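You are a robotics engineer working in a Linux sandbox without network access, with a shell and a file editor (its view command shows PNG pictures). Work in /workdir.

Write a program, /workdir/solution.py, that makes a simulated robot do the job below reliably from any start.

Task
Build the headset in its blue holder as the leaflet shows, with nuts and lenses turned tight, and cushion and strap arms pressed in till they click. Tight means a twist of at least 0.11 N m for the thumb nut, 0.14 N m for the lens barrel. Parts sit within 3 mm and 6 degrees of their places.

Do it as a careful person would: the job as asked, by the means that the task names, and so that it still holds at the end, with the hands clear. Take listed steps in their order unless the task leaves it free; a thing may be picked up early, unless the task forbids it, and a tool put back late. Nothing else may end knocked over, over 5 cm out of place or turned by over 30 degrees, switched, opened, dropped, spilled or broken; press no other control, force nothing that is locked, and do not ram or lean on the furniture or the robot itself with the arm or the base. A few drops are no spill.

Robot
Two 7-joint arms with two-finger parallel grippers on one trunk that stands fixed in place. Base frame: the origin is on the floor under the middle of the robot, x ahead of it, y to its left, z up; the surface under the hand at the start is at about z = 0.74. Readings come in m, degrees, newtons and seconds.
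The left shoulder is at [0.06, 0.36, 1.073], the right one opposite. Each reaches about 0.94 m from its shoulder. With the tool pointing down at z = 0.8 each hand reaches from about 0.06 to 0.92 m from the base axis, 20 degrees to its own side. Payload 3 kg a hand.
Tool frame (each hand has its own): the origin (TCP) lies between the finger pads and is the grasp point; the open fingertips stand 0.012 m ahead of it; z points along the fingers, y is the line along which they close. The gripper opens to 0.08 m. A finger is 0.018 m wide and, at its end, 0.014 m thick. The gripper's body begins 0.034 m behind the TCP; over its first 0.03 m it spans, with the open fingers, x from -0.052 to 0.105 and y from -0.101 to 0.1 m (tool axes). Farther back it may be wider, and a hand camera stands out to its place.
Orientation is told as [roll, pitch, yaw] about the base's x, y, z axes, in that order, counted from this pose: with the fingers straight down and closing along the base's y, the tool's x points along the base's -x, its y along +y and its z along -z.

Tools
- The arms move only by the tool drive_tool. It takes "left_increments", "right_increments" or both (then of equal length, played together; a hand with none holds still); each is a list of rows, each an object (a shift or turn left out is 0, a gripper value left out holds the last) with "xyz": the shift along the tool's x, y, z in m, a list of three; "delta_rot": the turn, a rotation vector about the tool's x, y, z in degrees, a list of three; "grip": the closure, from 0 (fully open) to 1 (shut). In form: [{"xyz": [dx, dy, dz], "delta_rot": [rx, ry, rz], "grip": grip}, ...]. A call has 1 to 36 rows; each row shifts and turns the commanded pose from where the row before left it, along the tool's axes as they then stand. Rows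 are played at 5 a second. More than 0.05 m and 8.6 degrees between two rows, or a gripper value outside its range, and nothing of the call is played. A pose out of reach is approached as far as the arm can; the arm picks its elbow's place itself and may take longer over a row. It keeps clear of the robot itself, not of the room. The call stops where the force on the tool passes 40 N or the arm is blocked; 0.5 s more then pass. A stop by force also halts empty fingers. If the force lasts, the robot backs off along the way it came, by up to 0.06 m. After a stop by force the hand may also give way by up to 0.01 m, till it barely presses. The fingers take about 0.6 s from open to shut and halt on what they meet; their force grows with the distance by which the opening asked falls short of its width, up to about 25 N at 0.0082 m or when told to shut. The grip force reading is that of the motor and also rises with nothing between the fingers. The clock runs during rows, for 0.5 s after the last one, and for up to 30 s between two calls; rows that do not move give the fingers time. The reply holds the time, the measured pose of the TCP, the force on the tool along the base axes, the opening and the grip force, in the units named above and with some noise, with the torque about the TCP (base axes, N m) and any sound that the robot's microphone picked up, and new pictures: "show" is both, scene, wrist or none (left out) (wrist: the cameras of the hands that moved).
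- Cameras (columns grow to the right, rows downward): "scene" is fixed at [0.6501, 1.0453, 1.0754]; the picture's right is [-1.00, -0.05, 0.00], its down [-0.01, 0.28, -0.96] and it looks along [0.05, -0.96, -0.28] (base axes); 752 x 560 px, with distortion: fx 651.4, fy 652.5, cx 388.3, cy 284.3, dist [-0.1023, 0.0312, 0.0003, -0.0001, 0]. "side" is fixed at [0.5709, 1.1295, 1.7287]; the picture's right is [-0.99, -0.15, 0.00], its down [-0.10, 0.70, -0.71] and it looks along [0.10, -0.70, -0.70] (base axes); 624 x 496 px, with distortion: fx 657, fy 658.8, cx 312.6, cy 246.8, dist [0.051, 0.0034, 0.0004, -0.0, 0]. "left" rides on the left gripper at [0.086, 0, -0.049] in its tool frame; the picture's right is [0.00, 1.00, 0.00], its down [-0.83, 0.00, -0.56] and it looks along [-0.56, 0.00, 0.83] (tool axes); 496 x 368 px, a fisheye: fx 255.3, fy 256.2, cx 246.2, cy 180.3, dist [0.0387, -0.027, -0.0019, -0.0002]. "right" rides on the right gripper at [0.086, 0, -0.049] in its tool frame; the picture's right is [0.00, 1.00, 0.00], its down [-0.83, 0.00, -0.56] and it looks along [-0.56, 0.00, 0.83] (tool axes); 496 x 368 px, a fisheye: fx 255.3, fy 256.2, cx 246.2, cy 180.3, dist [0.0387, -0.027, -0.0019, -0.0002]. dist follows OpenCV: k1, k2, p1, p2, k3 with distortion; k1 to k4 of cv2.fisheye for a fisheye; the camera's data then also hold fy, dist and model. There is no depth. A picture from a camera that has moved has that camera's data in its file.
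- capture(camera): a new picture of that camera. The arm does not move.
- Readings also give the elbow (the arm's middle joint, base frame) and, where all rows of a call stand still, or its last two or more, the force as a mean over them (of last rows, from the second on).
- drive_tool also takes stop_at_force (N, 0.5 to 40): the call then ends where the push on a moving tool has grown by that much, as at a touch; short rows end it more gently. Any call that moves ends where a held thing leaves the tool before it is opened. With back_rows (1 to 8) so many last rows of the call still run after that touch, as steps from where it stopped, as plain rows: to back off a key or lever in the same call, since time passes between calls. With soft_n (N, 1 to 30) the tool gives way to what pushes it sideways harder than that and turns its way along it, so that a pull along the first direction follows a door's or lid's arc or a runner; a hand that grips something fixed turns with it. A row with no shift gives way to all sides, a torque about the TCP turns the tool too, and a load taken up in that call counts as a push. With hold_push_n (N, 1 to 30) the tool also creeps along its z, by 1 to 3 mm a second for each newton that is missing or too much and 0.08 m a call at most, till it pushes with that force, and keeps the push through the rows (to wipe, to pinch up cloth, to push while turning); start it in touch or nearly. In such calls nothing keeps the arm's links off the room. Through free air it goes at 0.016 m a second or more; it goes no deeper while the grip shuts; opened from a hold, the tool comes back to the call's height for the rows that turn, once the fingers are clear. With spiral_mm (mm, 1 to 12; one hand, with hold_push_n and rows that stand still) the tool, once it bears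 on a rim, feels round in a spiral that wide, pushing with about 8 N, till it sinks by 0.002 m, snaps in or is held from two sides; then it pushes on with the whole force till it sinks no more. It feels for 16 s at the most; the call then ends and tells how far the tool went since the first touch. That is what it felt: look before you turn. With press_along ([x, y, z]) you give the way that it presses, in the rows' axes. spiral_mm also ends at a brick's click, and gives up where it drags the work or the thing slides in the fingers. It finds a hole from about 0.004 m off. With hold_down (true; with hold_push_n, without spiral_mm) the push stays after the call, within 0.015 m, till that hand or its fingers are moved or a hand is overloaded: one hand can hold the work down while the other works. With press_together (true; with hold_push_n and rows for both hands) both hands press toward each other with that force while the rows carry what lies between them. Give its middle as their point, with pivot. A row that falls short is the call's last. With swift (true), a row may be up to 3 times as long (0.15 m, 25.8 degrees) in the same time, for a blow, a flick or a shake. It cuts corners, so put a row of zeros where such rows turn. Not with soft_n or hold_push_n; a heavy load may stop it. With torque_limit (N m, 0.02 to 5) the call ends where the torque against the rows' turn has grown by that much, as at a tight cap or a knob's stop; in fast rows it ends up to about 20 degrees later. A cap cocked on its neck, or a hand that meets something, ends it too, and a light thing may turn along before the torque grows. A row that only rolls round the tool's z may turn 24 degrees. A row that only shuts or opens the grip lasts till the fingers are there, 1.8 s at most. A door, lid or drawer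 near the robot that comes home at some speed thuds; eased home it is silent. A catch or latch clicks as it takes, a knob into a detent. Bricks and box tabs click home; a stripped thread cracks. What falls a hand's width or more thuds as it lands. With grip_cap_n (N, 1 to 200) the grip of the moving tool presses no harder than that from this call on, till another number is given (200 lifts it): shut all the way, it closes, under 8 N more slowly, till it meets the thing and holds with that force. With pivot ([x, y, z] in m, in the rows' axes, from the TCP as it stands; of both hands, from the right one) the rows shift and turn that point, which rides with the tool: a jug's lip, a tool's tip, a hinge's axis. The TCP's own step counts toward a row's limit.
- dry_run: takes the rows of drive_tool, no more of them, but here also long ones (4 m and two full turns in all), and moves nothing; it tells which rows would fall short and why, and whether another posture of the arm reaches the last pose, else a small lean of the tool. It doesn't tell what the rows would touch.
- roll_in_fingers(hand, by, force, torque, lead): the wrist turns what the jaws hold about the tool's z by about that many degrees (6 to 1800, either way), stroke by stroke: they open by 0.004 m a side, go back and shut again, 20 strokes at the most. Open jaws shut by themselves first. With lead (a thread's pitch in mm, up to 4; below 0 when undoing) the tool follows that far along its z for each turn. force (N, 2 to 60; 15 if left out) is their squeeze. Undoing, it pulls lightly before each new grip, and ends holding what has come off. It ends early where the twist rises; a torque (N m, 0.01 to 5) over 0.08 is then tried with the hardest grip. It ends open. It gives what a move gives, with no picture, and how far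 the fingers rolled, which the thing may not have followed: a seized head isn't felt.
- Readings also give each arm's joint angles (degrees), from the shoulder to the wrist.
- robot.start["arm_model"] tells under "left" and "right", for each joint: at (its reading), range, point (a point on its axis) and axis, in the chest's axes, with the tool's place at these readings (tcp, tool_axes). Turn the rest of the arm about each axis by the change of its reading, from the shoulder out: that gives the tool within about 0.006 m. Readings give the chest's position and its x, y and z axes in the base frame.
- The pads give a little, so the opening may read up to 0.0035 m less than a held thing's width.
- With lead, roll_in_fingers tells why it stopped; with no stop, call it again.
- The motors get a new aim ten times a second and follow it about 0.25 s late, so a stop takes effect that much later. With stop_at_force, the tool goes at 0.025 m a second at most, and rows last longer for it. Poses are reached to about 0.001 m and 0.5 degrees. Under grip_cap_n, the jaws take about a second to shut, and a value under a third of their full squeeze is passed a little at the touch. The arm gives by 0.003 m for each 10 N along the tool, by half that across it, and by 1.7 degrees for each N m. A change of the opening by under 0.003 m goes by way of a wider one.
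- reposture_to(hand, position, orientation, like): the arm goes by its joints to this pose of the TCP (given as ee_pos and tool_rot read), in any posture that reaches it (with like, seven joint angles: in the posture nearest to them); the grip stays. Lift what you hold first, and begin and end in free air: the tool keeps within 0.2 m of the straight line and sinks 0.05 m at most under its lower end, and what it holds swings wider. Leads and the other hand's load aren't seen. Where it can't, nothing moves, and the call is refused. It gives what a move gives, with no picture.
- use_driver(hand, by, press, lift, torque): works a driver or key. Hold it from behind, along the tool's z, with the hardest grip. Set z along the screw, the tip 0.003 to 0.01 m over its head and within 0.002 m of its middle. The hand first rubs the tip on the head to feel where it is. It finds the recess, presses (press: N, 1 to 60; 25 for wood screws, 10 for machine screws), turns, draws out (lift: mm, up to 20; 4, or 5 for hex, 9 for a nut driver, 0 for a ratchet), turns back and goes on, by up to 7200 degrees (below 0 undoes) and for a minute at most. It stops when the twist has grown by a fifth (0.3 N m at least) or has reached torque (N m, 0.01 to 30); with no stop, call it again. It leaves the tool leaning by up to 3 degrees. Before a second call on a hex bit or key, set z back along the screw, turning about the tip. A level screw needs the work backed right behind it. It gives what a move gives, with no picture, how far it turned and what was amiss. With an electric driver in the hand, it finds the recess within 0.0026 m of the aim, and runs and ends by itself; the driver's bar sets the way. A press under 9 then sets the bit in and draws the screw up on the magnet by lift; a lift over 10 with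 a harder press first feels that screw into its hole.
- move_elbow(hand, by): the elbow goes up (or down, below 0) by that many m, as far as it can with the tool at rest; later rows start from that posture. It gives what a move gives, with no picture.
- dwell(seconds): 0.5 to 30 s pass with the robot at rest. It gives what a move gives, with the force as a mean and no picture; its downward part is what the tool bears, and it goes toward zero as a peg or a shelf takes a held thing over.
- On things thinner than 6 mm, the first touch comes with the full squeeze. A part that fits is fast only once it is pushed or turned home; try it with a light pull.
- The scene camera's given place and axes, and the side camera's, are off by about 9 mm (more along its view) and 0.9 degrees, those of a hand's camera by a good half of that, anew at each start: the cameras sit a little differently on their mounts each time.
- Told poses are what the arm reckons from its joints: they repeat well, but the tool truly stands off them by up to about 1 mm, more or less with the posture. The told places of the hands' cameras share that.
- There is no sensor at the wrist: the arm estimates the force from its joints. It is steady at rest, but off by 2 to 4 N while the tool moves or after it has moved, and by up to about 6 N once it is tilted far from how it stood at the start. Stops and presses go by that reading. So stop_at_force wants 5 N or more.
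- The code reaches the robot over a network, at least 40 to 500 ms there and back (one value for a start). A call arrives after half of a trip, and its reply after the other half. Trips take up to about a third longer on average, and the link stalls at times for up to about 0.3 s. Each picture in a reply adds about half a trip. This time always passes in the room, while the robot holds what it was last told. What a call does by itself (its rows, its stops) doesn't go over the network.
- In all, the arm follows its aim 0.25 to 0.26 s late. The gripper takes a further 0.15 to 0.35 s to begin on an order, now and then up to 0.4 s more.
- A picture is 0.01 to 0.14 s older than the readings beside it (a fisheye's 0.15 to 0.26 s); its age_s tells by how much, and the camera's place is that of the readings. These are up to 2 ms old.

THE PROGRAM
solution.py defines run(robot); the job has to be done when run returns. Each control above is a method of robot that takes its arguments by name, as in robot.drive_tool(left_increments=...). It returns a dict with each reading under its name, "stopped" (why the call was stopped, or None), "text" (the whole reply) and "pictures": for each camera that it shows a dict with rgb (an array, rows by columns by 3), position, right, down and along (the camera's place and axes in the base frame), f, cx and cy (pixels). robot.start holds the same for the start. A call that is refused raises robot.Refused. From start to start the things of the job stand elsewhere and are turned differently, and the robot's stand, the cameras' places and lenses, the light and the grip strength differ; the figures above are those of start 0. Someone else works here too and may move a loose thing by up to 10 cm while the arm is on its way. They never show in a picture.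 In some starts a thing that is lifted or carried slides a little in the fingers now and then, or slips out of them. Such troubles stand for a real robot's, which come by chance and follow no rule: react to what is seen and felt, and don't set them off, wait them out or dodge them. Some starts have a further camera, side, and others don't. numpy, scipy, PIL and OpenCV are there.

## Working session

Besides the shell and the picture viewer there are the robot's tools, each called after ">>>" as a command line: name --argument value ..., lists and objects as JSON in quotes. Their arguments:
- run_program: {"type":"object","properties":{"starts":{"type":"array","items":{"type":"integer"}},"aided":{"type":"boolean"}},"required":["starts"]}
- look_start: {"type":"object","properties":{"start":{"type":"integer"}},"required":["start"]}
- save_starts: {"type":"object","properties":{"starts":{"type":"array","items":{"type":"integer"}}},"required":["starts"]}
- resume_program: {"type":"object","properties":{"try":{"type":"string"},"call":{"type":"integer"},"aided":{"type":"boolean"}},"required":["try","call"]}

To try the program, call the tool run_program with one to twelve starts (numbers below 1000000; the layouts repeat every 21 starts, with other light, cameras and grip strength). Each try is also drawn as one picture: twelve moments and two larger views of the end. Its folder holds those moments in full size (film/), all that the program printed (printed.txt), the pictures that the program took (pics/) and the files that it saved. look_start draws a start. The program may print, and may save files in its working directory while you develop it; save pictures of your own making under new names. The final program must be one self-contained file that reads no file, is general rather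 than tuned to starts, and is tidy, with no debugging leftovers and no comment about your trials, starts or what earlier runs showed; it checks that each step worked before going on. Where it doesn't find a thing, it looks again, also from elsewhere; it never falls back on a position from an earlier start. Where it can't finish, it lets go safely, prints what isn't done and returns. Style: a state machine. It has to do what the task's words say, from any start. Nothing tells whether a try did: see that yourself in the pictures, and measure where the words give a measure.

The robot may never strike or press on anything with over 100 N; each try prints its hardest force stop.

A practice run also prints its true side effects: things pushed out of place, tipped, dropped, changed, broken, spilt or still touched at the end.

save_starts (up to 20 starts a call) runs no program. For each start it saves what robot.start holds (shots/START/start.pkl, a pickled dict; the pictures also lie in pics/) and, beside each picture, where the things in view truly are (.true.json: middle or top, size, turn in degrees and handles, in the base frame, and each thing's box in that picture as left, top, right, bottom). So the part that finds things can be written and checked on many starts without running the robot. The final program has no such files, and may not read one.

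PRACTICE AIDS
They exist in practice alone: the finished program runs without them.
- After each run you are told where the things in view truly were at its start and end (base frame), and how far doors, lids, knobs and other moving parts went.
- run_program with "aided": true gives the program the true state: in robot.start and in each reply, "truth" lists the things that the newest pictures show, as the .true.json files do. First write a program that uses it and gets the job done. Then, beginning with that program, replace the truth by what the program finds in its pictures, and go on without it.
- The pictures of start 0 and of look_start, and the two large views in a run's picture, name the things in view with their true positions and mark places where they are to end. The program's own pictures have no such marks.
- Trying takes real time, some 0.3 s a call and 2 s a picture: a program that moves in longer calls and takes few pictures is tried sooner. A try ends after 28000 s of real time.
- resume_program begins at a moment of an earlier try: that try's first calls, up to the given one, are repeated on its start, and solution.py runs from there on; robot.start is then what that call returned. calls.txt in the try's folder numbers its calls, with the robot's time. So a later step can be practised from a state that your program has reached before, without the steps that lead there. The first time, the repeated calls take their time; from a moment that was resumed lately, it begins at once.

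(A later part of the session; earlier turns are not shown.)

```bash
cd /workdir; cat src/30_models.py src/35_parts.py
```

```text
# The headset's frame: x runs along it, y from the nose to the brow, z up from the bench.
STUD = 73.0
EYE = (32.0, 7.0)
PLATE = 6.0
POCKET = (47.0, -33.5)
BAY = 39.0
SOCKET = 99.5
BROW = [(62.4 + 29.6 * math.sin(a), -18.4 - 29.6 * math.cos(a)) for a in np.radians(np.arange(0, 91, 22.5))]
BROW += [(u, -v) for u, v in BROW[::-1]]
VISOR = mirrored([(5, -28), (12, -32), (20, -44), (28, -48)] + BROW)
BARE = dict(crease=0, sides=0, foot=0)


def cover_shape(shape=None):
    """The front cover with its studs and camera pockets, alone or added to a shape."""
    shape = shape or Shape(4.0)
    shape.bulk(VISOR, 6, 21, [inset(VISOR, 3)])
    shape.mark(VISOR, 21, 1)
    shape.mark(inset(VISOR, 3)[::-1], 21, 1, 0.6)
    shape.bulk(VISOR, 6, 11)
    for side in (-1, 1):
        shape.prism(rectangle(side * STUD, 5, 9.6, 41.6), 11, 15, sign=1, top=0.4, crease=0.4, sides=0, foot=0)
        shape.prism(circle(side * STUD, 0, 2.5, 12), 15, 55, top=0, crease=0, sides=0.4, foot=0)
        shape.bulk(circle(side * STUD, 0, 2.5, 12), 15, 60)
        shape.mark(circle(side * POCKET[0], POCKET[1], 5, 12), 11.2, -1, 2.0)
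        shape.bulk(rectangle(side * POCKET[0], POCKET[1], 21.2, 21.2), 11, 16.5,
                   [rectangle(side * POCKET[0], POCKET[1], 17, 17)])
    shape.swatch('white', grid(0, 10, 110, 30, 5, 2), 11)
    return shape.finish()


def holder_shape():
    """The blue holder with the front cover between its posts."""
    shape = Shape(4.0)
    plate = rectangle(0, 0, 235.4, 135.4)
    shape.prism(plate, 0, 6, top=0.6, **BARE)
    for side, (u, v) in itertools.product((-1, 1), ((50, -54.6), (50, 54.6), (98.6, 0))):
        shape.prism(circle(side * u, v, 6.1, 12), 6, 15.5, sign=-1, crease=0)
    shape.swatch('blue', around(inset(plate, 4), 28), 6)
    shape.swatch('blue', [(0, -40), (0, -46), (0, -52), (-8, -46), (8, -46)], 6)
    return cover_shape(shape)


def camera_shape():
    shape = Shape(1.5, 90)
    shape.prism(rectangle(0, 0, 15.4, 15.4), 0, 15.5, sides=1.0, foot=0.6)
    shape.mark(rectangle(0, 0, 9.2, 9.2), 16.2, -1)
    shape.swatch('orange', around(rectangle(0, 0, 12.5, 12.5), 8), 15.5)
    shape.swatch('bench', circle(0, 0, 24, 8), 0)
    return shape.finish()


def board_shape():
    shape = Shape(3.0)
    shape.prism(rectangle(0, 0, 160, 56), 0, 2, crease=0, sides=0, foot=1.0)
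    shape.prism(rectangle(0, 0, 16, 32), 2, 12.5, top=0.3, **BARE)
    for u, length, width in (-BAY, 49, 37), (BAY, 41, 41):
        bay = rectangle(u, 0, length, width)
        shape.prism(inset(bay, -2), 2, 5.5, [bay], sign=-1, top=0.4, crease=0, sides=0, foot=0.4)
        shape.walls(bay[::-1], 2, 5.5, sign=-1, top=0.4, crease=0, sides=0, foot=0.4)
    for side in (-1, 1):
        shape.mark(circle(side * STUD, -PLATE, 5.1, 12), 2, 1, 2.0)
    shape.swatch('green', grid(-BAY, 0, 36, 22, 4, 3) + grid(BAY, 0, 26, 26, 3, 3) + grid(0, 15, 146, 0, 2, 1), 2)
    shape.swatch('bench', around(rectangle(0, 0, 172, 68), 16), 0)
    return shape.finish()


def battery_shape():
    shape = Shape(2.5, 180)
    shape.prism(rectangle(0, 0, 47, 35), 0, 9.4)
    for side in (-1, 1):
        shape.line((side * 17, -17, 9.4), (side * 17, 17, 9.4))
        shape.swatch('brass', grid(side * 20.3, 0, 0, 26, 1, 4), 9.4)
    shape.swatch('label', grid(0, 0, 26, 26, 2, 3), 9.4)
    return shape.finish()


def fan_shape():
    shape = Shape(2.5, 90)
    shape.prism(rectangle(0, 0, 39.5, 39.5), 0, 9, sign=-1, crease=0, foot=1.0, sides=1.0)
    shape.mark(circle(0, 0, 7.7, 12), 9, 1, 0.7)
    shape.swatch('dark', grid(0, 0, 32, 32, 4, 4), 9)
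    shape.swatch('bench', around(rectangle(0, 0, 60, 60), 12), 0)
    return shape.finish()


def carrier_shape():
    shape = Shape(3.0)
    shape.prism(rectangle(0, 0, 160, 55.6), 11, 14, crease=0.7, sides=0, foot=0.3)
    for side in (-1, 1):
        shape.bulk(rectangle(side * STUD, 0, 14, 44), 0, 11)
        bay = rectangle(side * EYE[0], EYE[1] - PLATE, 44.8, 44.8)
        shape.prism(inset(bay, -2.5), 14, 17.5, [bay], sign=-1, top=0, crease=0, sides=0, foot=0.3)
        shape.walls(bay[::-1], 14, 17.5, sign=-1, top=0, crease=0, sides=0, foot=0.6)
        shape.mark(circle(side * STUD, -PLATE, 3.5, 12), 14, -1, 2.0)
        shape.swatch('grey', grid(side * EYE[0], 0, 30, 30, 3, 3) + grid(side * 69, 12, 10, 18, 2, 2), 14)
    shape.swatch('bench', around(rectangle(0, 0, 184, 80), 16), 0)
    return shape.finish()


def screen_shape():
    shape = Shape(2.5, 90)
    shape.prism(rectangle(0, 0, 44, 44), 0, 9, top=0.4, crease=0.4)
    shape.mark(rectangle(0, 0, 40.5, 40.5), 9, -1)
    shape.swatch('navy', grid(0, 0, 32, 32, 4, 4), 9)
    shape.swatch('bench', around(rectangle(0, 0, 64, 64), 8), 0)
    return shape.finish()


def housing_shape():
    shape = Shape(3.5)
    eyes = [circle(side * EYE[0], EYE[1], 21.3) for side in (-1, 1)]
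    shape.prism(VISOR, 0, 34, [inset(VISOR, 2.7)], sign=1, sides=0.3, foot=0.1)
    shape.walls(inset(VISOR, 2.7)[::-1], 25.9, 34, sign=1, crease=0.3, sides=0)
    shape.bulk(VISOR, 22, 25.5, eyes)
    for side, eye in zip((-1, 1), eyes):
        shape.prism(circle(side * EYE[0], EYE[1], 23.8), 25.5, 31.3, [eye], top=0.4, crease=0.4, sides=0, foot=0)
        shape.mark(eye[::-1], 31.3, 0, 0.5)
        shape.mark(circle(side * STUD, 0, 3.5, 8), 26.2, -1, 2.0)
        slot = rectangle(side * SOCKET, 0, 9, 18.5)
        shape.prism(rectangle(side * SOCKET, 0, 15.8, 25.1), 12, 31.8, [slot], sign=1, sides=0.3, foot=0.2)
        shape.mark(slot[::-1], 31.8, 1, 1.5)
        shape.swatch('dark', [(side * u, v) for u, v in ((0, 36), (20, 37), (45, 36), (66, 28), (74, 14), (74, -16),
                                                         (62, -32), (40, -32), (4, -16))], 30)
    shape.swatch('white', around(inset(VISOR, 1.5), 20), 34)
    return shape.finish()


def nut_shape():
    shape = Shape(1.5, 0)
    shape.prism(circle(0, 0, 7.9), 7, 17.2, sides=1.0, foot=0.3)
    shape.prism(circle(0, 0, 6.1), 0, 7, top=0, crease=0, sides=0.3, foot=0.3)
    shape.mark(circle(0, 0, 2.8, 12), 17.2, -1, 2.0)
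    shape.swatch('brass', circle(0, 0, 5.3, 8), 17.2)
    shape.swatch('bench', circle(0, 0, 22, 8), 0)
    return shape.finish()


def lens_shape():
    shape = Shape(2.5, 0)
    bore = circle(0, 0, 18.9, 36)
    shape.prism(circle(0, 0, 24.5, 48), 7.3, 20.2, [bore], sign=-1, top=0, crease=1.0, sides=0.7, foot=0.7)
    shape.prism(circle(0, 0, 23.5, 48), 20.2, 21.5, [bore], sign=-1, **BARE)
    shape.walls(bore[::-1], 17.4, 21.5, top=0.5, crease=1.0, sides=0, foot=0.7)
    shape.bulk(circle(0, 0, 19.3), 0, 16.5)
    shape.swatch('teal', np.r_[circle(0, 0, 13, 8), circle(0, 0, 6, 4)], 19)
    shape.swatch('dark', circle(0, 0, 22, 8), 21)
    shape.swatch('bench', circle(0, 0, 42, 8), 0)
    return shape.finish()


def cushion_shape():
    shape = Shape(3.5)
    rim = mirrored([(28, -48), (44, -48)] + BROW + [(44, 48), (28, 48), (14, 48)])
    across = np.abs(inset(rim, 6)[:, 0]) / 86
    height = 28.3 - 2.4 * across + 22.4 * across ** 2
    outer, inner = np.c_[inset(rim, 4.4), height], np.c_[inset(rim, 8.3), height - 2.2]
    for a, b in itertools.pairwise(range(len(rim))):
        along = unit(rim[b] - rim[a])
        face = np.array([along[1], -along[0], 0])
        shape.line(outer[a], outer[b], bulge=3.7)
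        shape.line(inner[b], inner[a], bulge=6.0)
        shape.line([*rim[a], 5.4], [*rim[b], 5.4], -1, 0.7, face)
        shape.line([*inset(rim, 5.7)[b], 0.5], [*inset(rim, 5.7)[a], 0.5], -1, 0.7, -face)
        top = 4 * round(min(height[a], height[b]) / 4)
        for near, far, low in (0.6, 5, 0), (2.5, 12, top - 5):
            shape.bulk(np.r_[inset(rim, near)[[a, b]], inset(rim, far)[[b, a]]], low, top)
    middle = np.c_[inset(rim, 7), height + 3]
    for level in 33, 41, 50:
        shape.swatch('foam', middle[np.abs(middle[:, 2] - level) < 4.5, :2], level)
    shape.swatch('bench', grid(0, 0, 80, 0, 5, 1) + grid(0, -41, 24, 0, 5, 1), 0)
    return shape.finish()


def strap_shape():
    shape = Shape(2.5)
    shape.prism(rectangle(10.4, 0, 96.8, 24.2), 0, 10.8, sign=1)
    shape.prism(np.array([(-38, 9), (-55.4, 9), (-59.5, 6.8), (-59.5, -6.8), (-55.4, -9), (-38, -9)]),
                1.7, 9.6, sign=-1, crease=0, foot=0.7)
    shape.mark(rectangle(49.9, 0, 3.9, 17.9), 10.9, -1)
    shape.swatch('white', grid(-25, 0, 18, 14, 3, 2) + grid(30, 0, 22, 14, 3, 2), 10.8)
    shape.swatch('dark', grid(-49, 0, 12, 10, 2, 2), 9.6)
    shape.swatch('bench', grid(0, 0, 90, 46, 4, 2), 0)
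    return shape.finish()


LEAN = frame(turn([60, 0, 0]), [0, 0, 5])


def leaflet_shape():
    """The leaflet as it is seen, from the middle of its foot."""
    shape = Shape(8.0, cell=2.0)
    corners = apply(LEAN, [(-209, 0, 0), (209, 0, 0), (209, 299, 0), (-209, 299, 0)])
    for a, b in zip(corners, np.roll(corners, -1, 0)):
        shape.line(a, b, 1)
    shape.bulk(rectangle(0, 30, 400, 10), 0, 5)
    for up, us in (6, np.linspace(-200, 200, 21)), (40, (-202, -60, 202)), (80, (-202, -60, 202)):
        _, v, z = apply(LEAN, [0, up, 0])
        shape.swatch('white', [(u, v) for u in us], z)
    shape.swatch('bench', grid(0, -12, 440, 0, 16, 1) + grid(0, 15, 450, 20, 2, 3), 0)
    return shape.finish()


def stand_shape():
    """The room that the leaflet and its stand take up, in the plane of the sheet."""
    shape = Shape(100.0, cell=2.0)
    shape.prism(rectangle(0, 145, 430, 320), -120, 2)
    return shape.finish()
# ---------------------------------------------------------------- the parts and their places

DOWN = np.diag([-1.0, 1.0, -1.0])
FINGER_TIP, FINGER_HALF = 12.0, 9.0
TILTS = (-20, -10, 0, 10, 20, 30, 40, 50)

# The tool's pose in a part's frame, the width between the pads, what speaks against the grasp,
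# and whether it is firm enough to fit the part with or only serves to move it.
Grasp = collections.namedtuple('Grasp', 'pose width tilt cost firm')
# How many degrees a thread takes to come home, and the twist in N m that proves it tight.
Thread = collections.namedtuple('Thread', 'angle torque')


def pinches(spots, yaws, width, floors, tilts=TILTS, best_tilt=15, cost=0.0, firm=True):
    """Grasps across a part at each spot, closing direction, fingertip height and lean of the tool."""
    grasps = []
    for (u, v), yaw, floor, tilt in itertools.product(spots, yaws, floors, tilts):
        c, s = math.cos(math.radians(tilt)), math.sin(math.radians(tilt))
        tool = frame(turn([0, tilt, 0]) @ DOWN, [3 * s, 0, floor + FINGER_TIP * c + FINGER_HALF * abs(s)])
        extra = abs(tilt - best_tilt) / 30 + 0.15 * (floor - floors[0])
        grasps.append(Grasp(placed(u, v, 0, yaw) @ tool, width, tilt, cost + extra, firm))
    return grasps


def skewed(yaws, width, floor):
    """Grasps across a flat part that close at a slant to its sides, for when nothing else has room."""
    grasps = []
    for skew in -30, -15, 15, 30:
        slant = math.radians(abs(skew))
        grasps += pinches([(0, 0)], [yaw + skew for yaw in yaws], (width + 2 * FINGER_HALF * math.sin(slant)) / math.cos(slant),
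                          (floor,), (0, 20, 40, 50), cost=4 + abs(skew) / 5, firm=False)
    return grasps


class Kind:
    """What parts of one sort share.

    hover is how far over its seat such a part is lined up, and proud how far over its seat it comes
    to bear before it is screwed or clicked home.
    """

    def __init__(self, name, shape, grasps, hover, proud=0.0, thread=None):
        self.name, self.shape, self.grasps = name, shape, grasps
        self.hover, self.proud, self.thread = hover, proud, thread


class Place:
    """A place in the headset: the kind of part it takes, and its seat in the headset's frame.

    presses are the ways to set the fingertips on a part that has to click home there.
    """

    def __init__(self, name, kind, seat, presses=()):
        self.name, self.kind, self.seat, self.presses = name, kind, seat, presses
        self.filled = False


def leaflet_places():
    """The places of the headset in the order of the leaflet."""
    middle, lengthwise, crosswise = [(0, 0)], (90, 270), (0, 180)
    square, any_way = lengthwise + crosswise, range(0, 360, 15)
    camera = Kind('camera module', camera_shape(), pinches(middle, square, 16, (6, 8, 11)) + skewed(square, 16, 6), 14)
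    board = Kind('main board', board_shape(), pinches(middle, lengthwise, 16, (4.5, 6)), 49)
    battery = Kind('battery', battery_shape(),
                   pinches([(-11, 0), (11, 0)], crosswise, 36, (4.7,), cost=0.2)
                   + pinches(middle, crosswise, 36, (4.7,)) + pinches(middle, lengthwise, 48, (4.7,))
                   + skewed(crosswise, 36, 2.5), 9)
    fan = Kind('fan', fan_shape(),
               pinches([(-11, 0), (11, 0)], crosswise, 40, (4.7,), cost=0.3) + pinches(middle, square, 40, (4.7,))
               + skewed(square, 40, 2.5), 9)
    carrier = Kind('screen carrier', carrier_shape(),
                   pinches(middle, crosswise, 56, (6.5,))
                   + pinches([(-20, 0), (20, 0)], crosswise, 56, (8,), cost=2.0, firm=False)
                   + pinches(middle, lengthwise, 19, (14.8,), cost=5.0, firm=False), 47)
    screen = Kind('eye screen', screen_shape(), pinches(middle, square, 44, (4.5,)) + skewed(square, 44, 2.5), 9)
    housing = Kind('visor housing', housing_shape(),
                   pinches([(0, EYE[1])], lengthwise, 25, (21.5,), best_tilt=0)
                   + pinches([(0, 46.5)], crosswise, 3, (27.5,), best_tilt=0, cost=5.0, firm=False)
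                   + pinches([(-98, 0), (98, 0)], lengthwise, 18, (27.5,), best_tilt=0, cost=6.0, firm=False), 24)
    upright = (0, 20, 30, 40, 50)
    nut = Kind('thumb nut', nut_shape(), pinches(middle, any_way, 16, (9.4,), upright, 0), 17, 5.0, Thread(2250, 0.135))
    lens = Kind('lens barrel', lens_shape(), pinches(middle, any_way, 49, (11,), upright, 0), 14, 2.0, Thread(90, 0.25))
    cushion = Kind('face cushion', cushion_shape(),
                   pinches([(0, 41)], crosswise, 13, (15, 20), best_tilt=0)
                   + pinches([(-85, 0), (85, 0)], lengthwise, 13, (35,), best_tilt=0, cost=2.0), 24, 1.2)
    strap = Kind('strap arm', strap_shape(),
                 pinches([(20, 0), (30, 0), (40, 0)], (0,), 24.5, (2,), (40, 45, 50), best_tilt=45)
                 + pinches([(5, 0), (-12, 0), (22, 0)], crosswise, 24.5, (3, 7.5), (0, 20), 0, firm=False)
                 + pinches([(-30, 0), (37, 0), (50, 0)], crosswise, 24.5, (3, 7.5), (0, 20), 0, 1.5, False),
                 26, 1.5)

    sides = (('left', -1), ('right', 1))
    standing = frame(turn([0, -90, 0]), [-SOCKET + 5.6, 0, 91.5])
    return [
        *(Place(f'{name} camera module', camera, placed(side * POCKET[0], POCKET[1], 12)) for name, side in sides),
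        Place('main board', board, placed(0, PLATE, 15)),
        Place('fan', fan, placed(BAY, PLATE, 17)),
        Place('battery', battery, placed(-BAY, PLATE, 17)),
        Place('screen carrier', carrier, placed(0, PLATE, 17)),
        *(Place(f'{name} eye screen', screen, placed(side * EYE[0], EYE[1], 31)) for name, side in sides),
        Place('visor housing', housing, placed(0, 0, 21)),
        *(Place(f'{name} thumb nut', nut, placed(side * STUD, 0, 47.5)) for name, side in sides),
        *(Place(f'{name} lens barrel', lens, placed(side * EYE[0], EYE[1], 45.9)) for name, side in sides),
        Place('face cushion', cushion, placed(0, 0, 50.7), pinches(middle, (38, 142, 218, 322), 80, (89,), (0, 10, 20), 0)),
        *(Place(f'{name} strap arm', strap, placed(yaw=90 + 90 * side) @ standing,
                pinches([(side * SOCKET, 0)], square, 0, (150,), (0, 10, 20), 0)) for name, side in sides)]
```

```bash
cd /workdir; cat src/40_vision.py
```

```text
# ---------------------------------------------------------------- seeing

GAMMA = 2.2
# Colours as logarithms of brightness, red to green and blue to green, all against the bench's:
# where the colour lies when it is dull, where when it glares, and how far it scatters.
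COLOURS = {
    'bench': ((-0.5, -0.01, 0.01), (0.2, 0.0, 0.0), (0.12, 0.025, 0.03)),
    'blue': ((-0.6, -0.34, 0.39), (-0.05, -0.2, 0.22), (0.2, 0.05, 0.06)),
    'brass': ((-0.65, 0.25, -1.3), (0.45, 0.06, -0.2), (0.3, 0.05, 0.13)),
    'dark': ((-1.9, -0.04, 0.07), (-0.55, -0.04, 0.07), (0.2, 0.06, 0.07)),
    'foam': ((-0.5, -0.05, 0.09), (-0.05, -0.05, 0.09), (0.15, 0.03, 0.04)),
    'green': ((-0.75, -0.72, -0.28), (-0.25, -0.3, -0.1), (0.25, 0.1, 0.08)),
    'grey': ((-0.15, -0.05, 0.09), (0.25, -0.05, 0.08), (0.12, 0.025, 0.03)),
    'label': ((-0.1, -0.05, 0.08), (0.6, -0.01, 0.02), (0.1, 0.03, 0.04)),
    'navy': ((-1.4, -0.26, 0.6), (-0.5, -0.08, 0.2), (0.3, 0.07, 0.08)),
    'orange': ((-0.45, 0.38, -0.46), (0.1, 0.2, -0.16), (0.22, 0.05, 0.07)),
    'teal': ((-0.5, -0.3, 0.17), (0.1, -0.16, 0.12), (0.2, 0.05, 0.05)),
    'white': ((0.2, -0.03, 0.05), (0.6, 0.0, 0.0), (0.1, 0.04, 0.05)),
}
BENCH_Z = 740.0
BENCH_LOW, BENCH_HIGH = np.array([490.0, -520.0]), np.array([980.0, 660.0])


def plane_points(low, high, step, z):
    """A level grid of points, indexed by x and y."""
    x, y = np.meshgrid(np.arange(low[0], high[0], step), np.arange(low[1], high[1], step), indexing='ij')
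    return np.stack([x, y, np.full(x.shape, z)], -1)


def gripper_boxes(width):
    """The gripper as boxes in the tool's frame, each a low and a high corner; fingers first."""
    boxes = []
    for side in (-1, 1):
        for half, inner, outer, back, tip in ((9, 0, 14.5, -4, 12), (9.5, 8, 19, -12, -4),
                                              (10, 12, 24, -20, -12), (10.5, 0, 27.5, -34, -20)):
            ys = sorted([side * (width / 2 + inner), side * (width / 2 + outer)])
            boxes.append(((-half, ys[0], back), (half, ys[1], tip)))
    boxes += [((-23, -102, -110), (23, 102, -34)), ((-53, -18, -84), (-23, 18, -43)),
              ((74, -17, -84), (113, 17, -47))]
    return np.array(boxes, float)


class View:
    """A picture of a hand's camera, with where it was taken from and what hides things in it."""

    def __init__(self, picture, tool, mount, width):
        self.picture, self.tool, self.width = picture, tool, width
        self.rgb = np.ascontiguousarray(picture['rgb'])
        self.smooth = cv2.GaussianBlur((self.rgb.astype(np.float32) / 255) ** GAMMA, (0, 0), 0.6)
        self.focal = np.array([picture['f'], picture.get('fy', picture['f'])])
        self.centre = np.array([picture['cx'], picture['cy']])
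        self.remount(mount)
        self.tones, self.maps = None, {}

    def likeness(self, colour):
        """A map of how much the picture looks like one of the colours, from 0 to 1."""
        if self.tones is None:
            logs = np.log(cv2.GaussianBlur(self.rgb.astype(np.float32), (0, 0), 0.7) + 6)
            tones = np.dstack([logs.mean(-1), logs[..., 0] - logs[..., 1], logs[..., 2] - logs[..., 1]])
            points = plane_points(BENCH_LOW, BENCH_HIGH, 8, BENCH_Z).reshape(-1, 3)
            points = points[self.shows(points)]
            points = points[np.argsort(np.linalg.norm(points - self.eye, axis=1))[:2500]]
            bench = self.sample(tones, self.project(points)[None])[0] if len(points) else tones[180]
            self.tones = tones - np.median(bench, 0)
        if colour not in self.maps:
            dull, glaring, scatter = np.array(COLOURS[colour], np.float32)
            off, span = (self.tones - dull) / scatter, (glaring - dull) / scatter
            off -= np.clip(off @ span / (span @ span), 0, 1)[..., None] * span
            self.maps[colour] = 1 / (1 + np.sum(off * off, -1) / 6) ** 3
        return self.maps[colour]

    def colour_match(self, shape, pose, others=()):
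        """How well the colours of a thing at this pose are borne out."""
        shares = []
        for colour, points in shape.swatches.items():
            points = apply(pose, points)
            values = self.sample(self.likeness(colour), self.project(points)[None])[0]
            shares.append(np.where(self.shows(points, others), values, 0.25).mean())
        return float(np.prod(shares) ** (1 / len(shares)))

    def remount(self, mount):
        self.mount = mount
        self.camera = self.tool @ mount
        self.eye = self.camera[:3, 3]

    def project(self, points):
        q = (points - self.eye) @ self.camera[:3, :3]
        r = np.maximum(np.hypot(q[..., 0], q[..., 1]), 1e-9)
        angle = np.minimum(np.arctan2(r, q[..., 2]), 1.35)
        k, square = self.picture['dist'], angle * angle
        bent = angle * (1 + square * (k[0] + square * (k[1] + square * (k[2] + square * k[3]))))
        return q[..., :2] * (bent / r)[..., None] * self.focal + self.centre

    def sample(self, image, pixels):
        pixels = pixels.astype(np.float32)
        return cv2.remap(image, pixels[..., 0], pixels[..., 1], cv2.INTER_LINEAR, borderMode=cv2.BORDER_REPLICATE)

    def shows(self, points, things=()):
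        """Which points are in the picture and hidden neither by the gripper nor by the things."""
        pixels = self.project(points)
        seen = np.all((pixels > 5) & (pixels < np.array(self.rgb.shape[1::-1]) - 6), -1)
        seen &= np.linalg.norm((pixels - self.centre) / self.focal, axis=-1) < 1.0
        eye = self.mount[:3, 3]
        way = apply(inverse(self.tool), points) - eye
        way = np.where(np.abs(way) < 1e-6, 1e-6, way)
        for low, high in gripper_boxes(self.width)[:9]:
            a, b = (low - 1.2 - eye) / way, (high + 1.2 - eye) / way
            enter, leave = np.minimum(a, b).max(-1), np.maximum(a, b).min(-1)
            seen &= ~((enter < leave) & (enter < 1) & (leave > 0))
        for shape, pose in things:
            back = inverse(pose)
            seen[seen] = ~shape.hides(apply(back, points[seen]), apply(back, self.eye))
        return seen

    def edges(self, things, others=()):
        """The edge samples of the things that are in view: points, tangents, signs, weights."""
        found = []
        for shape, pose in things:
            to_eye = apply(inverse(pose), self.eye) - shape.points
            facing = np.einsum('nkj,nj->nk', shape.faces, to_eye)
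            keep = (facing[:, 0] >= 0) & (facing[:, 1] <= 0)
            keep &= np.abs(np.sum(unit(to_eye) * shape.tangents, 1)) < 0.96
            points = apply(pose, shape.points + shape.bulges * unit(np.cross(shape.tangents, to_eye)))
            keep[keep] = self.shows(points[keep], list(things) + list(others))
            found.append(np.c_[points, shape.tangents @ pose[:3, :3].T, shape.signs, shape.weights, shape.ids][keep])
        return np.concatenate(found)

    def profiles(self, edges, reach):
        """The picture's contrast across each edge sample, at every half pixel out to the reach."""
        pixels = self.project(edges[:, :3])
        along = unit(self.project(edges[:, :3] + 0.5 * edges[:, 3:6]) - pixels)
        across = np.c_[along[:, 1], -along[:, 0]]
        steps = np.arange(-reach - 0.5, reach + 0.6, 0.5)
        line = pixels[:, None] + steps[None, :, None] * across[:, None]
        colour = sum(self.sample(self.smooth, line + k * along[:, None]) for k in (-1.2, 0, 1.2)) / 3
        slope = colour[:, 2:] - colour[:, :-2]
        bright = slope.mean(-1)
        hue = np.linalg.norm(slope - bright[..., None], axis=-1)
        sign = edges[:, 6:7]
        contrast = np.where(sign == 0, np.hypot(bright, hue), np.maximum(sign * bright, 0))
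        level = colour[:, 1:-1].mean(-1) ** (1 / GAMMA)
        strength = contrast / (contrast + GAMMA * level ** (GAMMA - 1) * (0.004 + 0.025 * level) + 1e-6)
        return across, contrast, strength

    def shifts(self, points, across, about):
        """How far each edge sample moves across itself, in pixels, for each motion of a frame."""
        pixels = self.project(points)
        gradient = np.stack([np.sum((self.project(points + 0.1 * axis) - pixels) * across, 1) / 0.1
                             for axis in about[:3, :3].T], 1)
        return np.c_[gradient, np.radians(np.cross(apply(inverse(about), points), gradient))]


def nearest_peaks(contrast, strength):
    """For each profile, the offset in pixels of its best peak near the middle, and its strength."""
    offsets = (np.arange(contrast.shape[1]) - contrast.shape[1] // 2) * 0.5
    peak = (contrast[:, 1:-1] >= contrast[:, :-2]) & (contrast[:, 1:-1] > contrast[:, 2:])
    merit = peak * strength[:, 1:-1] * np.exp(-0.5 * (offsets[1:-1] / 1.6) ** 2)
    best, rows = merit.argmax(1) + 1, np.arange(len(contrast))
    before, at, after = (contrast[rows, best + k] for k in (-1, 0, 1))
    fine = 0.25 * (before - after) / np.minimum(before - 2 * at + after, -1e-6)
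    return offsets[best] + np.clip(fine, -0.25, 0.25), strength[rows, best] * (merit.max(1) > 0)


GUESSES = special.ndtri(qmc.Halton(6, seed=0).random(2000).clip(0.01, 0.99)) * 1.2
Fit = collections.namedtuple('Fit', 'change support count information')


def align(view, things, about, sigma, others=(), search=True):
    """The common motion of the things that best lays their edges on those in the picture.

    sigma is the expected shift along and turn about each axis of the frame 'about'. The result's
    change is that motion in the base frame, its support the share of edges that were found.
    """
    sigma = np.array(sigma, float)
    edges = view.edges(things, others)
    if len(edges) < 8:
        return Fit(np.eye(4), 0.0, 0, np.zeros((6, 6)))

    def moved(six):
        change = about @ motion(six) @ inverse(about)
        return change, np.c_[apply(change, edges[:, :3]), edges[:, 3:6] @ change[:3, :3].T, edges[:, 6:]]

    six = np.zeros(6)
    for scale in (1.0, 0.45, 0.18) if search else ():
        now = moved(six)[1][::max(1, len(edges) // 200)]
        across, _, strength = view.profiles(now, 20)
        rates = view.shifts(now[:, :3], across, about)
        step = scale * math.sqrt(np.mean(np.sum((rates * sigma) ** 2, 1)))
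        strength = ndimage.gaussian_filter1d(strength ** 2, max(0.5, 0.5 * step), axis=1)
        tries = np.r_[np.zeros((1, 6)), GUESSES * sigma * scale]
        cells = np.clip(np.rint(2 * tries @ rates.T).astype(int) + 40, 0, 80)
        merit = strength[np.arange(len(now)), cells] @ now[:, 7] / now[:, 7].sum()
        six = six + tries[np.argmax(merit - 0.002 * np.sum(((six + tries) / sigma) ** 2, 1))]
    if search:
        change = moved(six)[0]
        edges = view.edges([(shape, change @ pose) for shape, pose in things], others)
        if len(edges) < 8:
            return Fit(np.eye(4), 0.0, 0, np.zeros((6, 6)))
        edges = moved(six_of(inverse(motion(six))))[1]
    for tolerance in 1.5, 1.0, 0.7, 0.5, 0.5:
        change, now = moved(six)
        across, contrast, strength = view.profiles(now, 4)
        offsets, strength = nearest_peaks(contrast, strength)
        rates = np.c_[view.shifts(now[:, :3], across, about), now[:, 6]]
        bloom, extra = 0.0, np.zeros(7)
        for _ in range(3):
            weights = now[:, 7] * strength ** 2 / (1 + ((offsets - rates @ extra) / tolerance) ** 2) ** 2
            weights = weights * 3.0 / (1 + len(now) / 150)
            information = rates.T @ (rates * weights[:, None])
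            prior = 1 / np.r_[sigma, 0.3] ** 2
            extra = np.linalg.solve(information + np.diag(prior),
                                    rates.T @ (weights * offsets) - prior * np.r_[six, bloom])
        six = six + extra[:6]
    found = strength * np.exp(-0.5 * ((offsets - rates @ extra) / 0.7) ** 2)
    support = float(np.average(found, weights=now[:, 7]))
    information = information[:6, :6] - np.outer(information[:6, 6], information[6, :6]) / (information[6, 6] + prior[6])
    return Fit(moved(six)[0], support, len(now), information)


def colour_peaks(view, shape, z, low, high, count, yaws):
    """The upright poses between two corners of the bench where a thing's colours match best."""
    step = 2.0 if shape.radius < 40 else 3.5
    rim = int((shape.radius + 20) / step) + 2
    low, high = np.maximum(low, view.eye[:2] - 520), np.minimum(high, view.eye[:2] + 520)
    if np.any(high - low < 2 * step):
        return []
    cells = plane_points(low - rim * step, high + rim * step, step, z)
    size = np.array(cells.shape[:2]) - 2 * rim
    seen = view.shows(cells[::3, ::3].reshape(-1, 3)).reshape(cells[::3, ::3].shape[:2])
    seen = np.repeat(np.repeat(seen, 3, 0), 3, 1)[:cells.shape[0], :cells.shape[1]]
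    layers = {}
    for colour, points in shape.swatches.items():
        for height in {point[2] for point in points}:
            values = view.sample(view.likeness(colour), view.project(cells + [0, 0, height]))
            layers[colour, height] = np.where(seen, values, np.float32(0.15))
    yaws = np.arange(*yaws or (0, max(shape.period, 1)), min(15.0, math.degrees(1.6 * step / shape.radius)))
    best, best_yaw = np.zeros(size, np.float32), np.zeros(size)
    for yaw in yaws:
        match = np.ones(size, np.float32)
        for colour, points in shape.swatches.items():
            total = np.zeros(size, np.float32)
            for (i, j), point in zip(np.rint(apply(placed(yaw=yaw), points)[:, :2] / step).astype(int) + rim, points):
                total += layers[colour, point[2]][i:i + size[0], j:j + size[1]]
            match *= total / len(points)
        best_yaw[match > best] = yaw
        best = np.maximum(best, match)
    best = cv2.GaussianBlur(best, (0, 0), 0.8) ** (1 / len(shape.swatches))
    peaks = []
    for _ in range(count):
        i, j = np.unravel_index(best.argmax(), size)
        if best[i, j] < 0.3:
            break
        peaks.append(placed(*cells[i + rim, j + rim], best_yaw[i, j]))
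        cv2.circle(best, (int(j), int(i)), int(min(shape.radius + 5, 30) / step), 0, -1)
    return peaks


Sighting = collections.namedtuple('Sighting', 'merit pose')
LYING = (2.5, 2.5, 0.3, 0.1, 0.1, 5.0)


def lying(shape, doubt):
    """How far off a thing that lies on the bench may be, along and about each axis."""
    return doubt, doubt, 0.3, 0.1, 0.1, min(5.0, math.degrees(doubt / shape.radius)) if shape.period else 0.01


def sighting(view, shape, guess, sigma, others=()):
    """A thing's pose near a guess, and how well its edges and colours bear it out."""
    sigma = np.array(sigma, float)
    sigma[5] = min(sigma[5], math.degrees(sigma[0] / shape.radius)) if shape.period else 0.01
    fit = align(view, [(shape, guess)], guess, sigma, others)
    pose = fit.change @ guess
    return Sighting(fit.support * view.colour_match(shape, pose, others), pose)


def sightings(view, shape, z, low=BENCH_LOW, high=BENCH_HIGH, count=3, sigma=LYING, others=(), yaws=None):
    """Where the picture shows such a thing lying between two corners of the bench, best first."""
    turns = [0] if yaws else {0: [0], 90: [0, 22, 45, 67], 180: [0], 360: [0, 180]}[shape.period]
    found = [max((sighting(view, shape, guess @ placed(yaw=yaw), sigma, others) for yaw in turns),
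                 key=lambda seen: seen.merit) for guess in colour_peaks(view, shape, z, low, high, count, yaws)]
    return sorted(found, key=lambda seen: -seen.merit)
```

```bash
cd /workdir; cat src/50_arm.py src/60_planning.py
```

```text
# ---------------------------------------------------------------- the arms

MOUNT = frame(np.stack([(0, 1, 0), unit(np.array([-0.8267, 0, -0.5626])), unit(np.array([-0.5626, 0, 0.8267]))], 1),
              [86, 0, -49])
WRIST = 207.0
WIDEST = 80.0
STILL = {'xyz': [0, 0, 0]}


class Dropped(Exception):
    """The part has left the fingers."""


class Blocked(Exception):
    """An arm did not get where it was sent."""


def swing_and_twist(pose):
    """A tool's attitude as the lean of its axis from straight down, and the turn before that lean."""
    axis = np.cross([0, 0, -1.0], pose[:3, 2])
    swing = unit(axis) * math.degrees(math.atan2(np.linalg.norm(axis), -pose[2, 2]))
    return swing, yaw_of(turn(swing).T @ pose[:3, :3] @ DOWN)


def attitude(swing, twist):
    return turn(swing) @ turn([0, 0, twist]) @ DOWN


def closure(opening):
    return float(np.clip(1 - opening / WIDEST, 0, 1))


def straight(start, end, step, turn_step=6.0):
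    """Poses along the straight way between two poses, without the first."""
    spin = turn_of(start[:3, :3].T @ end[:3, :3])
    count = max(1, math.ceil(distance(start, end) / step), math.ceil(np.linalg.norm(spin) / turn_step))
    return [frame(start[:3, :3] @ turn(spin * s), start[:3, 3] * (1 - s) + end[:3, 3] * s)
            for s in np.arange(1, count + 1) / count]


def row_between(start, end):
    step = six_of(inverse(start) @ end)
    return {'xyz': (step[:3] / 1000).tolist(), 'delta_rot': step[3:].tolist()}


def rolls(angle):
    """Rows that roll a tool about its own axis and let it come to rest."""
    count = math.ceil(abs(angle) / 23.5)
    return [{'delta_rot': [0, 0, angle / count]} for _ in range(count)] + [STILL]


class Arm:
    """One arm with its gripper and camera. Both arms share the newest readings.

    The joints stick and slip by a few tenths of a millimetre. So rows count from the aim, the
    pose that the arm is held to, which follows the readings only in part.
    """

    def __init__(self, robot, hand, readings):
        self.robot, self.hand, self.readings = robot, hand, readings
        self.side = 1 if hand == 'left' else -1
        self.shoulder = np.array(readings['chest position']) * 1000 + [60, self.side * 360, 0]
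        self.rest = frame(DOWN, [400, self.side * 470, 1010])
        self.mount = MOUNT
        self.aim = self.pose
        self.clicked = False
        self.load_width = None

    @property
    def pose(self):
        axes = Rotation.from_euler('xyz', self.readings[self.hand + '_tool_rot'], degrees=True).as_matrix()
        return frame(axes @ DOWN, np.array(self.readings[self.hand + '_ee_pos']) * 1000)

    @property
    def width(self):
        return self.readings[self.hand + '_width'] * 1000

    @property
    def force(self):
        return np.array(self.readings[self.hand + '_ft_force'])

    def spare_reach(self, pose):
        """How much farther the wrist could be from the shoulder."""
        way = self.shoulder - apply(pose, [0, 0, -WRIST])
        along = way @ pose[:3, 2]
        return 719 - math.hypot(along, math.sqrt(max(way @ way - along * along, 0)) - 88)

    def twist(self, pose):
        """The tool's turn about its axis, and how far that is from the middle of the wrist's range."""
        x, y, _ = apply(pose, [0, 0, -WRIST]) - self.shoulder
        middle = math.degrees(math.atan2(y, x)) - self.side * 45
        off = wrap(swing_and_twist(pose)[1] - middle)
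        return middle + off, off

    def spare_twist(self, pose):
        return 164 - abs(self.twist(pose)[1])

    def arc(self, start, end, step=35.0):
        """Poses from one pose to another that keep the wrist in its range and on a straight way."""
        swings = np.array([swing_and_twist(pose)[0] for pose in (start, end)])
        twists = np.array([self.twist(pose)[0] for pose in (start, end)])
        wrists = np.array([apply(pose, [0, 0, -WRIST]) for pose in (start, end)])
        turning = abs(twists[1] - twists[0]) + np.linalg.norm(swings[1] - swings[0])
        count = max(1, math.ceil((distance(start, end) + 1.5 * np.linalg.norm(swings[1] - swings[0])) / step),
                    math.ceil(turning / 7.5))
        poses = []
        for s in np.arange(1, count + 1) / count:
            mix = np.array([1 - s, s])
            axes = attitude(mix @ swings, mix @ twists)
            x, y, _ = mix @ wrists + WRIST * axes[:, 2]
            poses.append(frame(axes, [x, y, mix @ [start[2, 3], end[2, 3]]]))
        return poses

    def call(self, control, **arguments):
        reply = getattr(self.robot, control)(**arguments)
        self.readings.update(reply)
        self.clicked |= 'snap' in reply['text'] or 'click' in reply['text']
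        self.aim = self.pose
        return reply

    def drive(self, rows, **options):
        """Plays rows; tells why they stopped short, or None."""
        for first in range(0, len(rows), 36):
            aim = self.aim
            reply = self.call('drive_tool', **{self.hand + '_increments': rows[first:first + 36]}, **options)
            if self.load_width is not None and (self.width < self.load_width - 7 or 'left the' in str(reply['stopped'])):
                self.load_width = None
                raise Dropped()
            if reply['stopped'] or 'out of reach' in reply['text']:
                return reply['stopped'] or 'out of reach'
            for row in rows[first:first + 36]:
                aim = aim @ motion(np.r_[np.array(row.get('xyz', NOWHERE)) * 1000, row.get('delta_rot', NOWHERE)])
            error = six_of(inverse(aim) @ self.pose)
            self.aim = aim @ motion(0.4 * error) if np.abs(error).max() < 1.3 else aim
        return None

    def follow(self, poses, grips=None, **options):
        """Goes through the poses, with new openings at some."""
        rows = [row_between(a, b) for a, b in itertools.pairwise([self.aim] + poses)] + [dict(STILL)]
        for index, opening in (grips or {}).items():
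            rows[index]['grip'] = closure(opening)
        return self.drive(rows, **options)

    def move(self, pose, step=15.0, **options):
        return self.follow(straight(self.aim, pose, step), **options)

    def set_opening(self, opening):
        self.load_width = None
        self.drive([{'grip': closure(opening)}, STILL])

    def stroke(self, start, opening, angle=0.0, squeeze=None):
        """Opens and winds back to a pose on the same axis; then grips and rolls forward by an angle."""
        self.load_width = None
        wind = self.twist(self.aim)[0] - self.twist(start)[0]
        rows = [{'grip': closure(opening)}, row_between(self.aim, start @ placed(yaw=-wind))] + rolls(wind)
        if angle:
            rows += [{'grip': closure(squeeze)}, STILL] + rolls(angle)
        return self.drive(rows)

    def view(self, picture):
        told = Rotation.from_matrix(np.stack([picture[axis] for axis in ('right', 'down', 'along')], 1))
        return View(picture, frame(told.as_matrix() @ MOUNT[:3, :3].T, self.pose[:3, 3]), self.mount, self.width)

    def look(self):
        return self.view(self.robot.capture(camera=self.hand)['pictures'][self.hand])

    def viewpoint(self, target, yaw, tilt, gap):
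        """The tool's pose that has the target in the middle of the picture, a gap from the camera."""
        axes = turn([0, 0, yaw]) @ turn([0, tilt, 0]) @ DOWN
        return frame(axes, target - axes @ apply(MOUNT, [0, 0, gap]))


def calibrate(arm, views, shape, guess):
    """Sets the camera's true mount from views of one thing on the bench; gives that thing's pose."""
    pose, doubt = guess, np.array([4, 4, 4, 0.5, 0.5, 1.5])
    wobble = np.diag(np.array([0.3, 0.3, 0.3, 0.06, 0.06, 0.06]) ** 2)
    for sigma in doubt, doubt / 3, doubt / 3:
        seen = []
        for view in views:
            view.remount(arm.mount)
            fit = align(view, [(shape, pose)], pose, sigma)
            if fit.support > 0.45:
                weight = np.linalg.inv(np.linalg.inv(fit.information + 1e-3 * np.eye(6)) + wobble)
                seen.append((view.tool, inverse(view.camera) @ fit.change @ pose, np.linalg.cholesky(weight).T))
        if len(seen) < 3:
            return None
        level = levelled(pose, BENCH_Z)

        def errors(x):
            mount, back = MOUNT @ motion(x[:6]), inverse(level @ motion(x[6:]))
            return np.concatenate([root @ six_of(back @ tool @ mount @ there) for tool, there, root in seen]
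                                  + [x / [6, 6, 6, 0.7, 0.7, 0.7, 20, 20, 0.4, 0.08, 0.08, 5]])

        x = optimize.least_squares(errors, np.zeros(12), loss='soft_l1', f_scale=2.0).x
        arm.mount, pose = MOUNT @ motion(x[:6]), level @ motion(x[6:])
    for view in views:
        view.remount(arm.mount)
    return levelled(pose, BENCH_Z)
# ---------------------------------------------------------------- planning

BACK_OF_BENCH = 1050.0
LOOK_HEIGHT = 45.0
RELEASE_GAP = 5.0

# An arm with a grasp, how wide its fingers come, and what speaks against it.
Hold = collections.namedtuple('Hold', 'cost arm grasp opening')
# A hold that takes a part to a goal, which is its seat or a free spot on the way there.
Plan = collections.namedtuple('Plan', 'cost arm grasp opening goal final')


def box_points(low, high, spacing):
    """Points on the surface of a box."""
    axes = [np.linspace(a, b, max(2, math.ceil((b - a) / spacing) + 1)) for a, b in zip(low, high)]
    points = np.stack(np.meshgrid(*axes), -1).reshape(-1, 3)
    return points[np.any((points == low) | (points == high), 1)]


@functools.cache
def gripper_balls(opening):
    """The gripper and wrist as small balls in the tool's frame: their middles and radii."""
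    boxes = gripper_boxes(opening)
    fingers = np.concatenate([box_points(low, high, 4.6) for low, high in boxes[:8]])
    body = np.concatenate([box_points(low, high, 12) for low, high in boxes[8:]])
    wrist = box_points(np.array([-45, -45, -200]), np.array([45, 45, -110]), 30)
    radii = np.repeat([0.0, 5.0, 15.0], [len(fingers), len(body), len(wrist)])
    return np.concatenate([fingers, body, wrist]), radii


def solid_points(shape):
    """Points along the edges of a thing's solids."""
    points = []
    for low, high, outline, _ in shape.prisms:
        length = np.linalg.norm(np.roll(outline, -1, 0) - outline, axis=1).sum()
        ring = np.r_[outline[::max(1, len(outline) // 8)], around(outline, math.ceil(length / 6))]
        points += [np.c_[ring, np.full(len(ring), z)] for z in (low, high)]
    return np.concatenate(points)


def room(points, radii, things):
    """The least distance from balls to any of the things."""
    least = Shape.BORDER - radii.max()
    for shape, pose in things:
        local = apply(inverse(pose), points)
        near = np.all((local > shape.box[0]) & (local < shape.box[1]), 1)
        if near.any():
            least = min(least, float((shape.clearance(local[near]) - radii[near]).min()))
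    return least


def gripper_room(tool, opening, things):
    """The least distance from the gripper to the things, the bench and what stands at its back."""
    points, radii = gripper_balls(round(opening))
    points = apply(tool, points)
    free = np.minimum(points[:, 2] - BENCH_Z + 0.5, BACK_OF_BENCH - points[:, 0]) - radii
    return min(float(free.min()), room(points, radii, things))


def strain(arm, tool, rise):
    """What it costs an arm to work between a pose and some way over it; infinite if it can't."""
    reach = min(arm.spare_reach(tool), arm.spare_reach(raised(tool, rise)))
    twist = arm.spare_twist(tool)
    if reach < 2 or twist < 10 or tool[2, 2] > -0.55:
        return math.inf
    return max(0, 35 - reach) ** 2 / 300 + max(0, 30 - twist) / 10


def pick_hold(arm, kind, grasp, pose, things):
    """How an arm would take a loose part with a grasp, or None."""
    tool = pose @ grasp.pose
    cost = strain(arm, tool, LOOK_HEIGHT + 25)
    if cost < math.inf:
        for gap, extra in (14, 0.0), (9, 0.5), (5, 1.5):
            opening = min(WIDEST, grasp.width + gap)
            free = gripper_room(tool, opening, things)
            if free >= 1.8 and gripper_room(tool, opening, [(kind.shape, pose)]) >= 0.5:
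                return Hold(cost + extra + max(0, 4 - free) * 0.4, arm, grasp, opening)
    return None


def drop_cost(arm, kind, grasp, goal, things, final):
    """What it costs an arm to bring a part to a goal with a grasp and let go; infinite if it can't."""
    tool = goal @ grasp.pose
    cost = strain(arm, tool, kind.hover + 25)
    if final and kind.thread:
        ahead = all(gripper_room(tool @ placed(yaw=yaw), 1.55 * grasp.width, things) > 1 for yaw in (0, 25, 50))
        cost = 2 * cost + max(0, 80 - arm.spare_twist(tool)) / 10 if ahead and not grasp.tilt else math.inf
    if cost == math.inf or final and not grasp.firm:
        return math.inf
    free = min(gripper_room(tool, grasp.width + gap, things) for gap in (0, RELEASE_GAP))
    return cost + max(0, 3 - free) * 0.6 if free >= (0.7 if final else 1.8) else math.inf


def free_roll(arm, tool, width, things):
    """The angles between which an upright tool can roll about a round part and open from it."""
    limits = []
    for way in -5, 5:
        angle = 0
        while abs(angle) < 280:
            pose = tool @ placed(yaw=angle + way)
            if arm.spare_twist(pose) < 28 or min(gripper_room(pose, width * k, things) for k in (1.0, 1.55)) < 1.0:
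                break
            angle += way
        limits.append(angle)
    return limits


def equivalents(kind, seat):
    period = kind.shape.period or 15
    return [seat @ placed(yaw=yaw) for yaw in range(0, 360, period)]


def pick_holds(arms, kind, pose, things):
    holds = (pick_hold(arm, kind, grasp, pose, things) for arm in arms for grasp in kind.grasps)
    return sorted((hold for hold in holds if hold), key=lambda hold: hold.cost + hold.grasp.cost)


def direct_plan(holds, kind, seat, things):
    """The best way from the bench straight to the seat, or None."""
    best = None
    for hold in holds:
        if best and hold.cost + hold.grasp.cost >= best.cost:
            break
        for goal in equivalents(kind, seat):
            cost = hold.cost + hold.grasp.cost + drop_cost(hold.arm, kind, hold.grasp, goal, things, True)
            if cost < (best.cost if best else math.inf):
                best = Plan(cost, hold.arm, hold.grasp, hold.opening, goal, True)
    return best


def free_spots(kind, near, things):
    """Poses on the bench where a part could lie clear of everything, the nearest to a point first."""
    points = solid_points(kind.shape)
    radii = np.zeros(len(points))
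    spots = plane_points((530, -460), (800, 600), 20, BENCH_Z).reshape(-1, 3)
    for spot in spots[np.argsort(np.linalg.norm(spots[:, :2] - near, axis=1))]:
        if room(spot[None] + [0, 0, 2], radii[:1], things) < 32:
            continue
        for yaw in range(0, 360, 30) if kind.shape.period else (0,):
            pose = placed(*spot, yaw)
            there = apply(pose, points)
            if there[:, 0].min() > BENCH_LOW[0] + 12 and room(there, radii, things) >= 24:
                yield pose


def staged_plan(arms, holds, kind, pose, seat, things, later):
    """The best first leg of a way to the seat over a free spot of the bench, or None.

    later are the things as they will be when the part's turn comes.
    """
    endings = []
    for arm, grasp in itertools.product(arms, kind.grasps):
        goals = equivalents(kind, seat) if kind.shape.period else [seat]
        cost = grasp.cost + min(drop_cost(arm, kind, grasp, goal, later, True) for goal in goals)
        if cost < math.inf:
            endings.append((cost, arm, grasp))
    endings = sorted(endings, key=lambda ending: ending[0])[:10]
    best, workable = None, 0
    spots = free_spots(kind, (pose[:2, 3] + seat[:2, 3]) / 2 - [80, 0], things)
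    for spot in itertools.islice(spots, 400 if holds and endings else 0):
        onward = math.inf
        for cost, arm, grasp in endings:
            hold = pick_hold(arm, kind, grasp, spot, later) if cost < onward else None
            onward = min(onward, cost + hold.cost) if hold else onward
        if onward == math.inf:
            continue
        for hold, goal in itertools.product(holds[:12], equivalents(kind, spot)[::1 if kind.shape.period else 4]):
            cost = onward + hold.cost + hold.grasp.cost / 2
            if cost < (best.cost if best else math.inf):
                cost += drop_cost(hold.arm, kind, hold.grasp, goal, things, False)
                if cost < (best.cost if best else math.inf):
                    best = Plan(cost, hold.arm, hold.grasp, hold.opening, goal, False)
        workable += best is not None
        if workable >= 25:
            break
    return best


def plan_move(arms, kind, pose, seat, things):
    """How to move a loose part toward its seat, or None if no hand can."""
    holds = pick_holds(arms, kind, pose, things)
    direct = direct_plan(holds, kind, seat, things)
    if direct and direct.cost < 3.5:
        return direct
    staged = staged_plan(arms, holds, kind, pose, seat, things, things)
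    return staged if staged and (not direct or staged.cost + 2 < direct.cost) else direct


def within_grasp(arms, kind, pose, things):
    """Whether some hand can take a part without strain."""
    holds = (pick_hold(arm, kind, grasp, pose, things) for grasp in kind.grasps for arm in arms)
    return any(hold and hold.cost < 3 for hold in holds)
```

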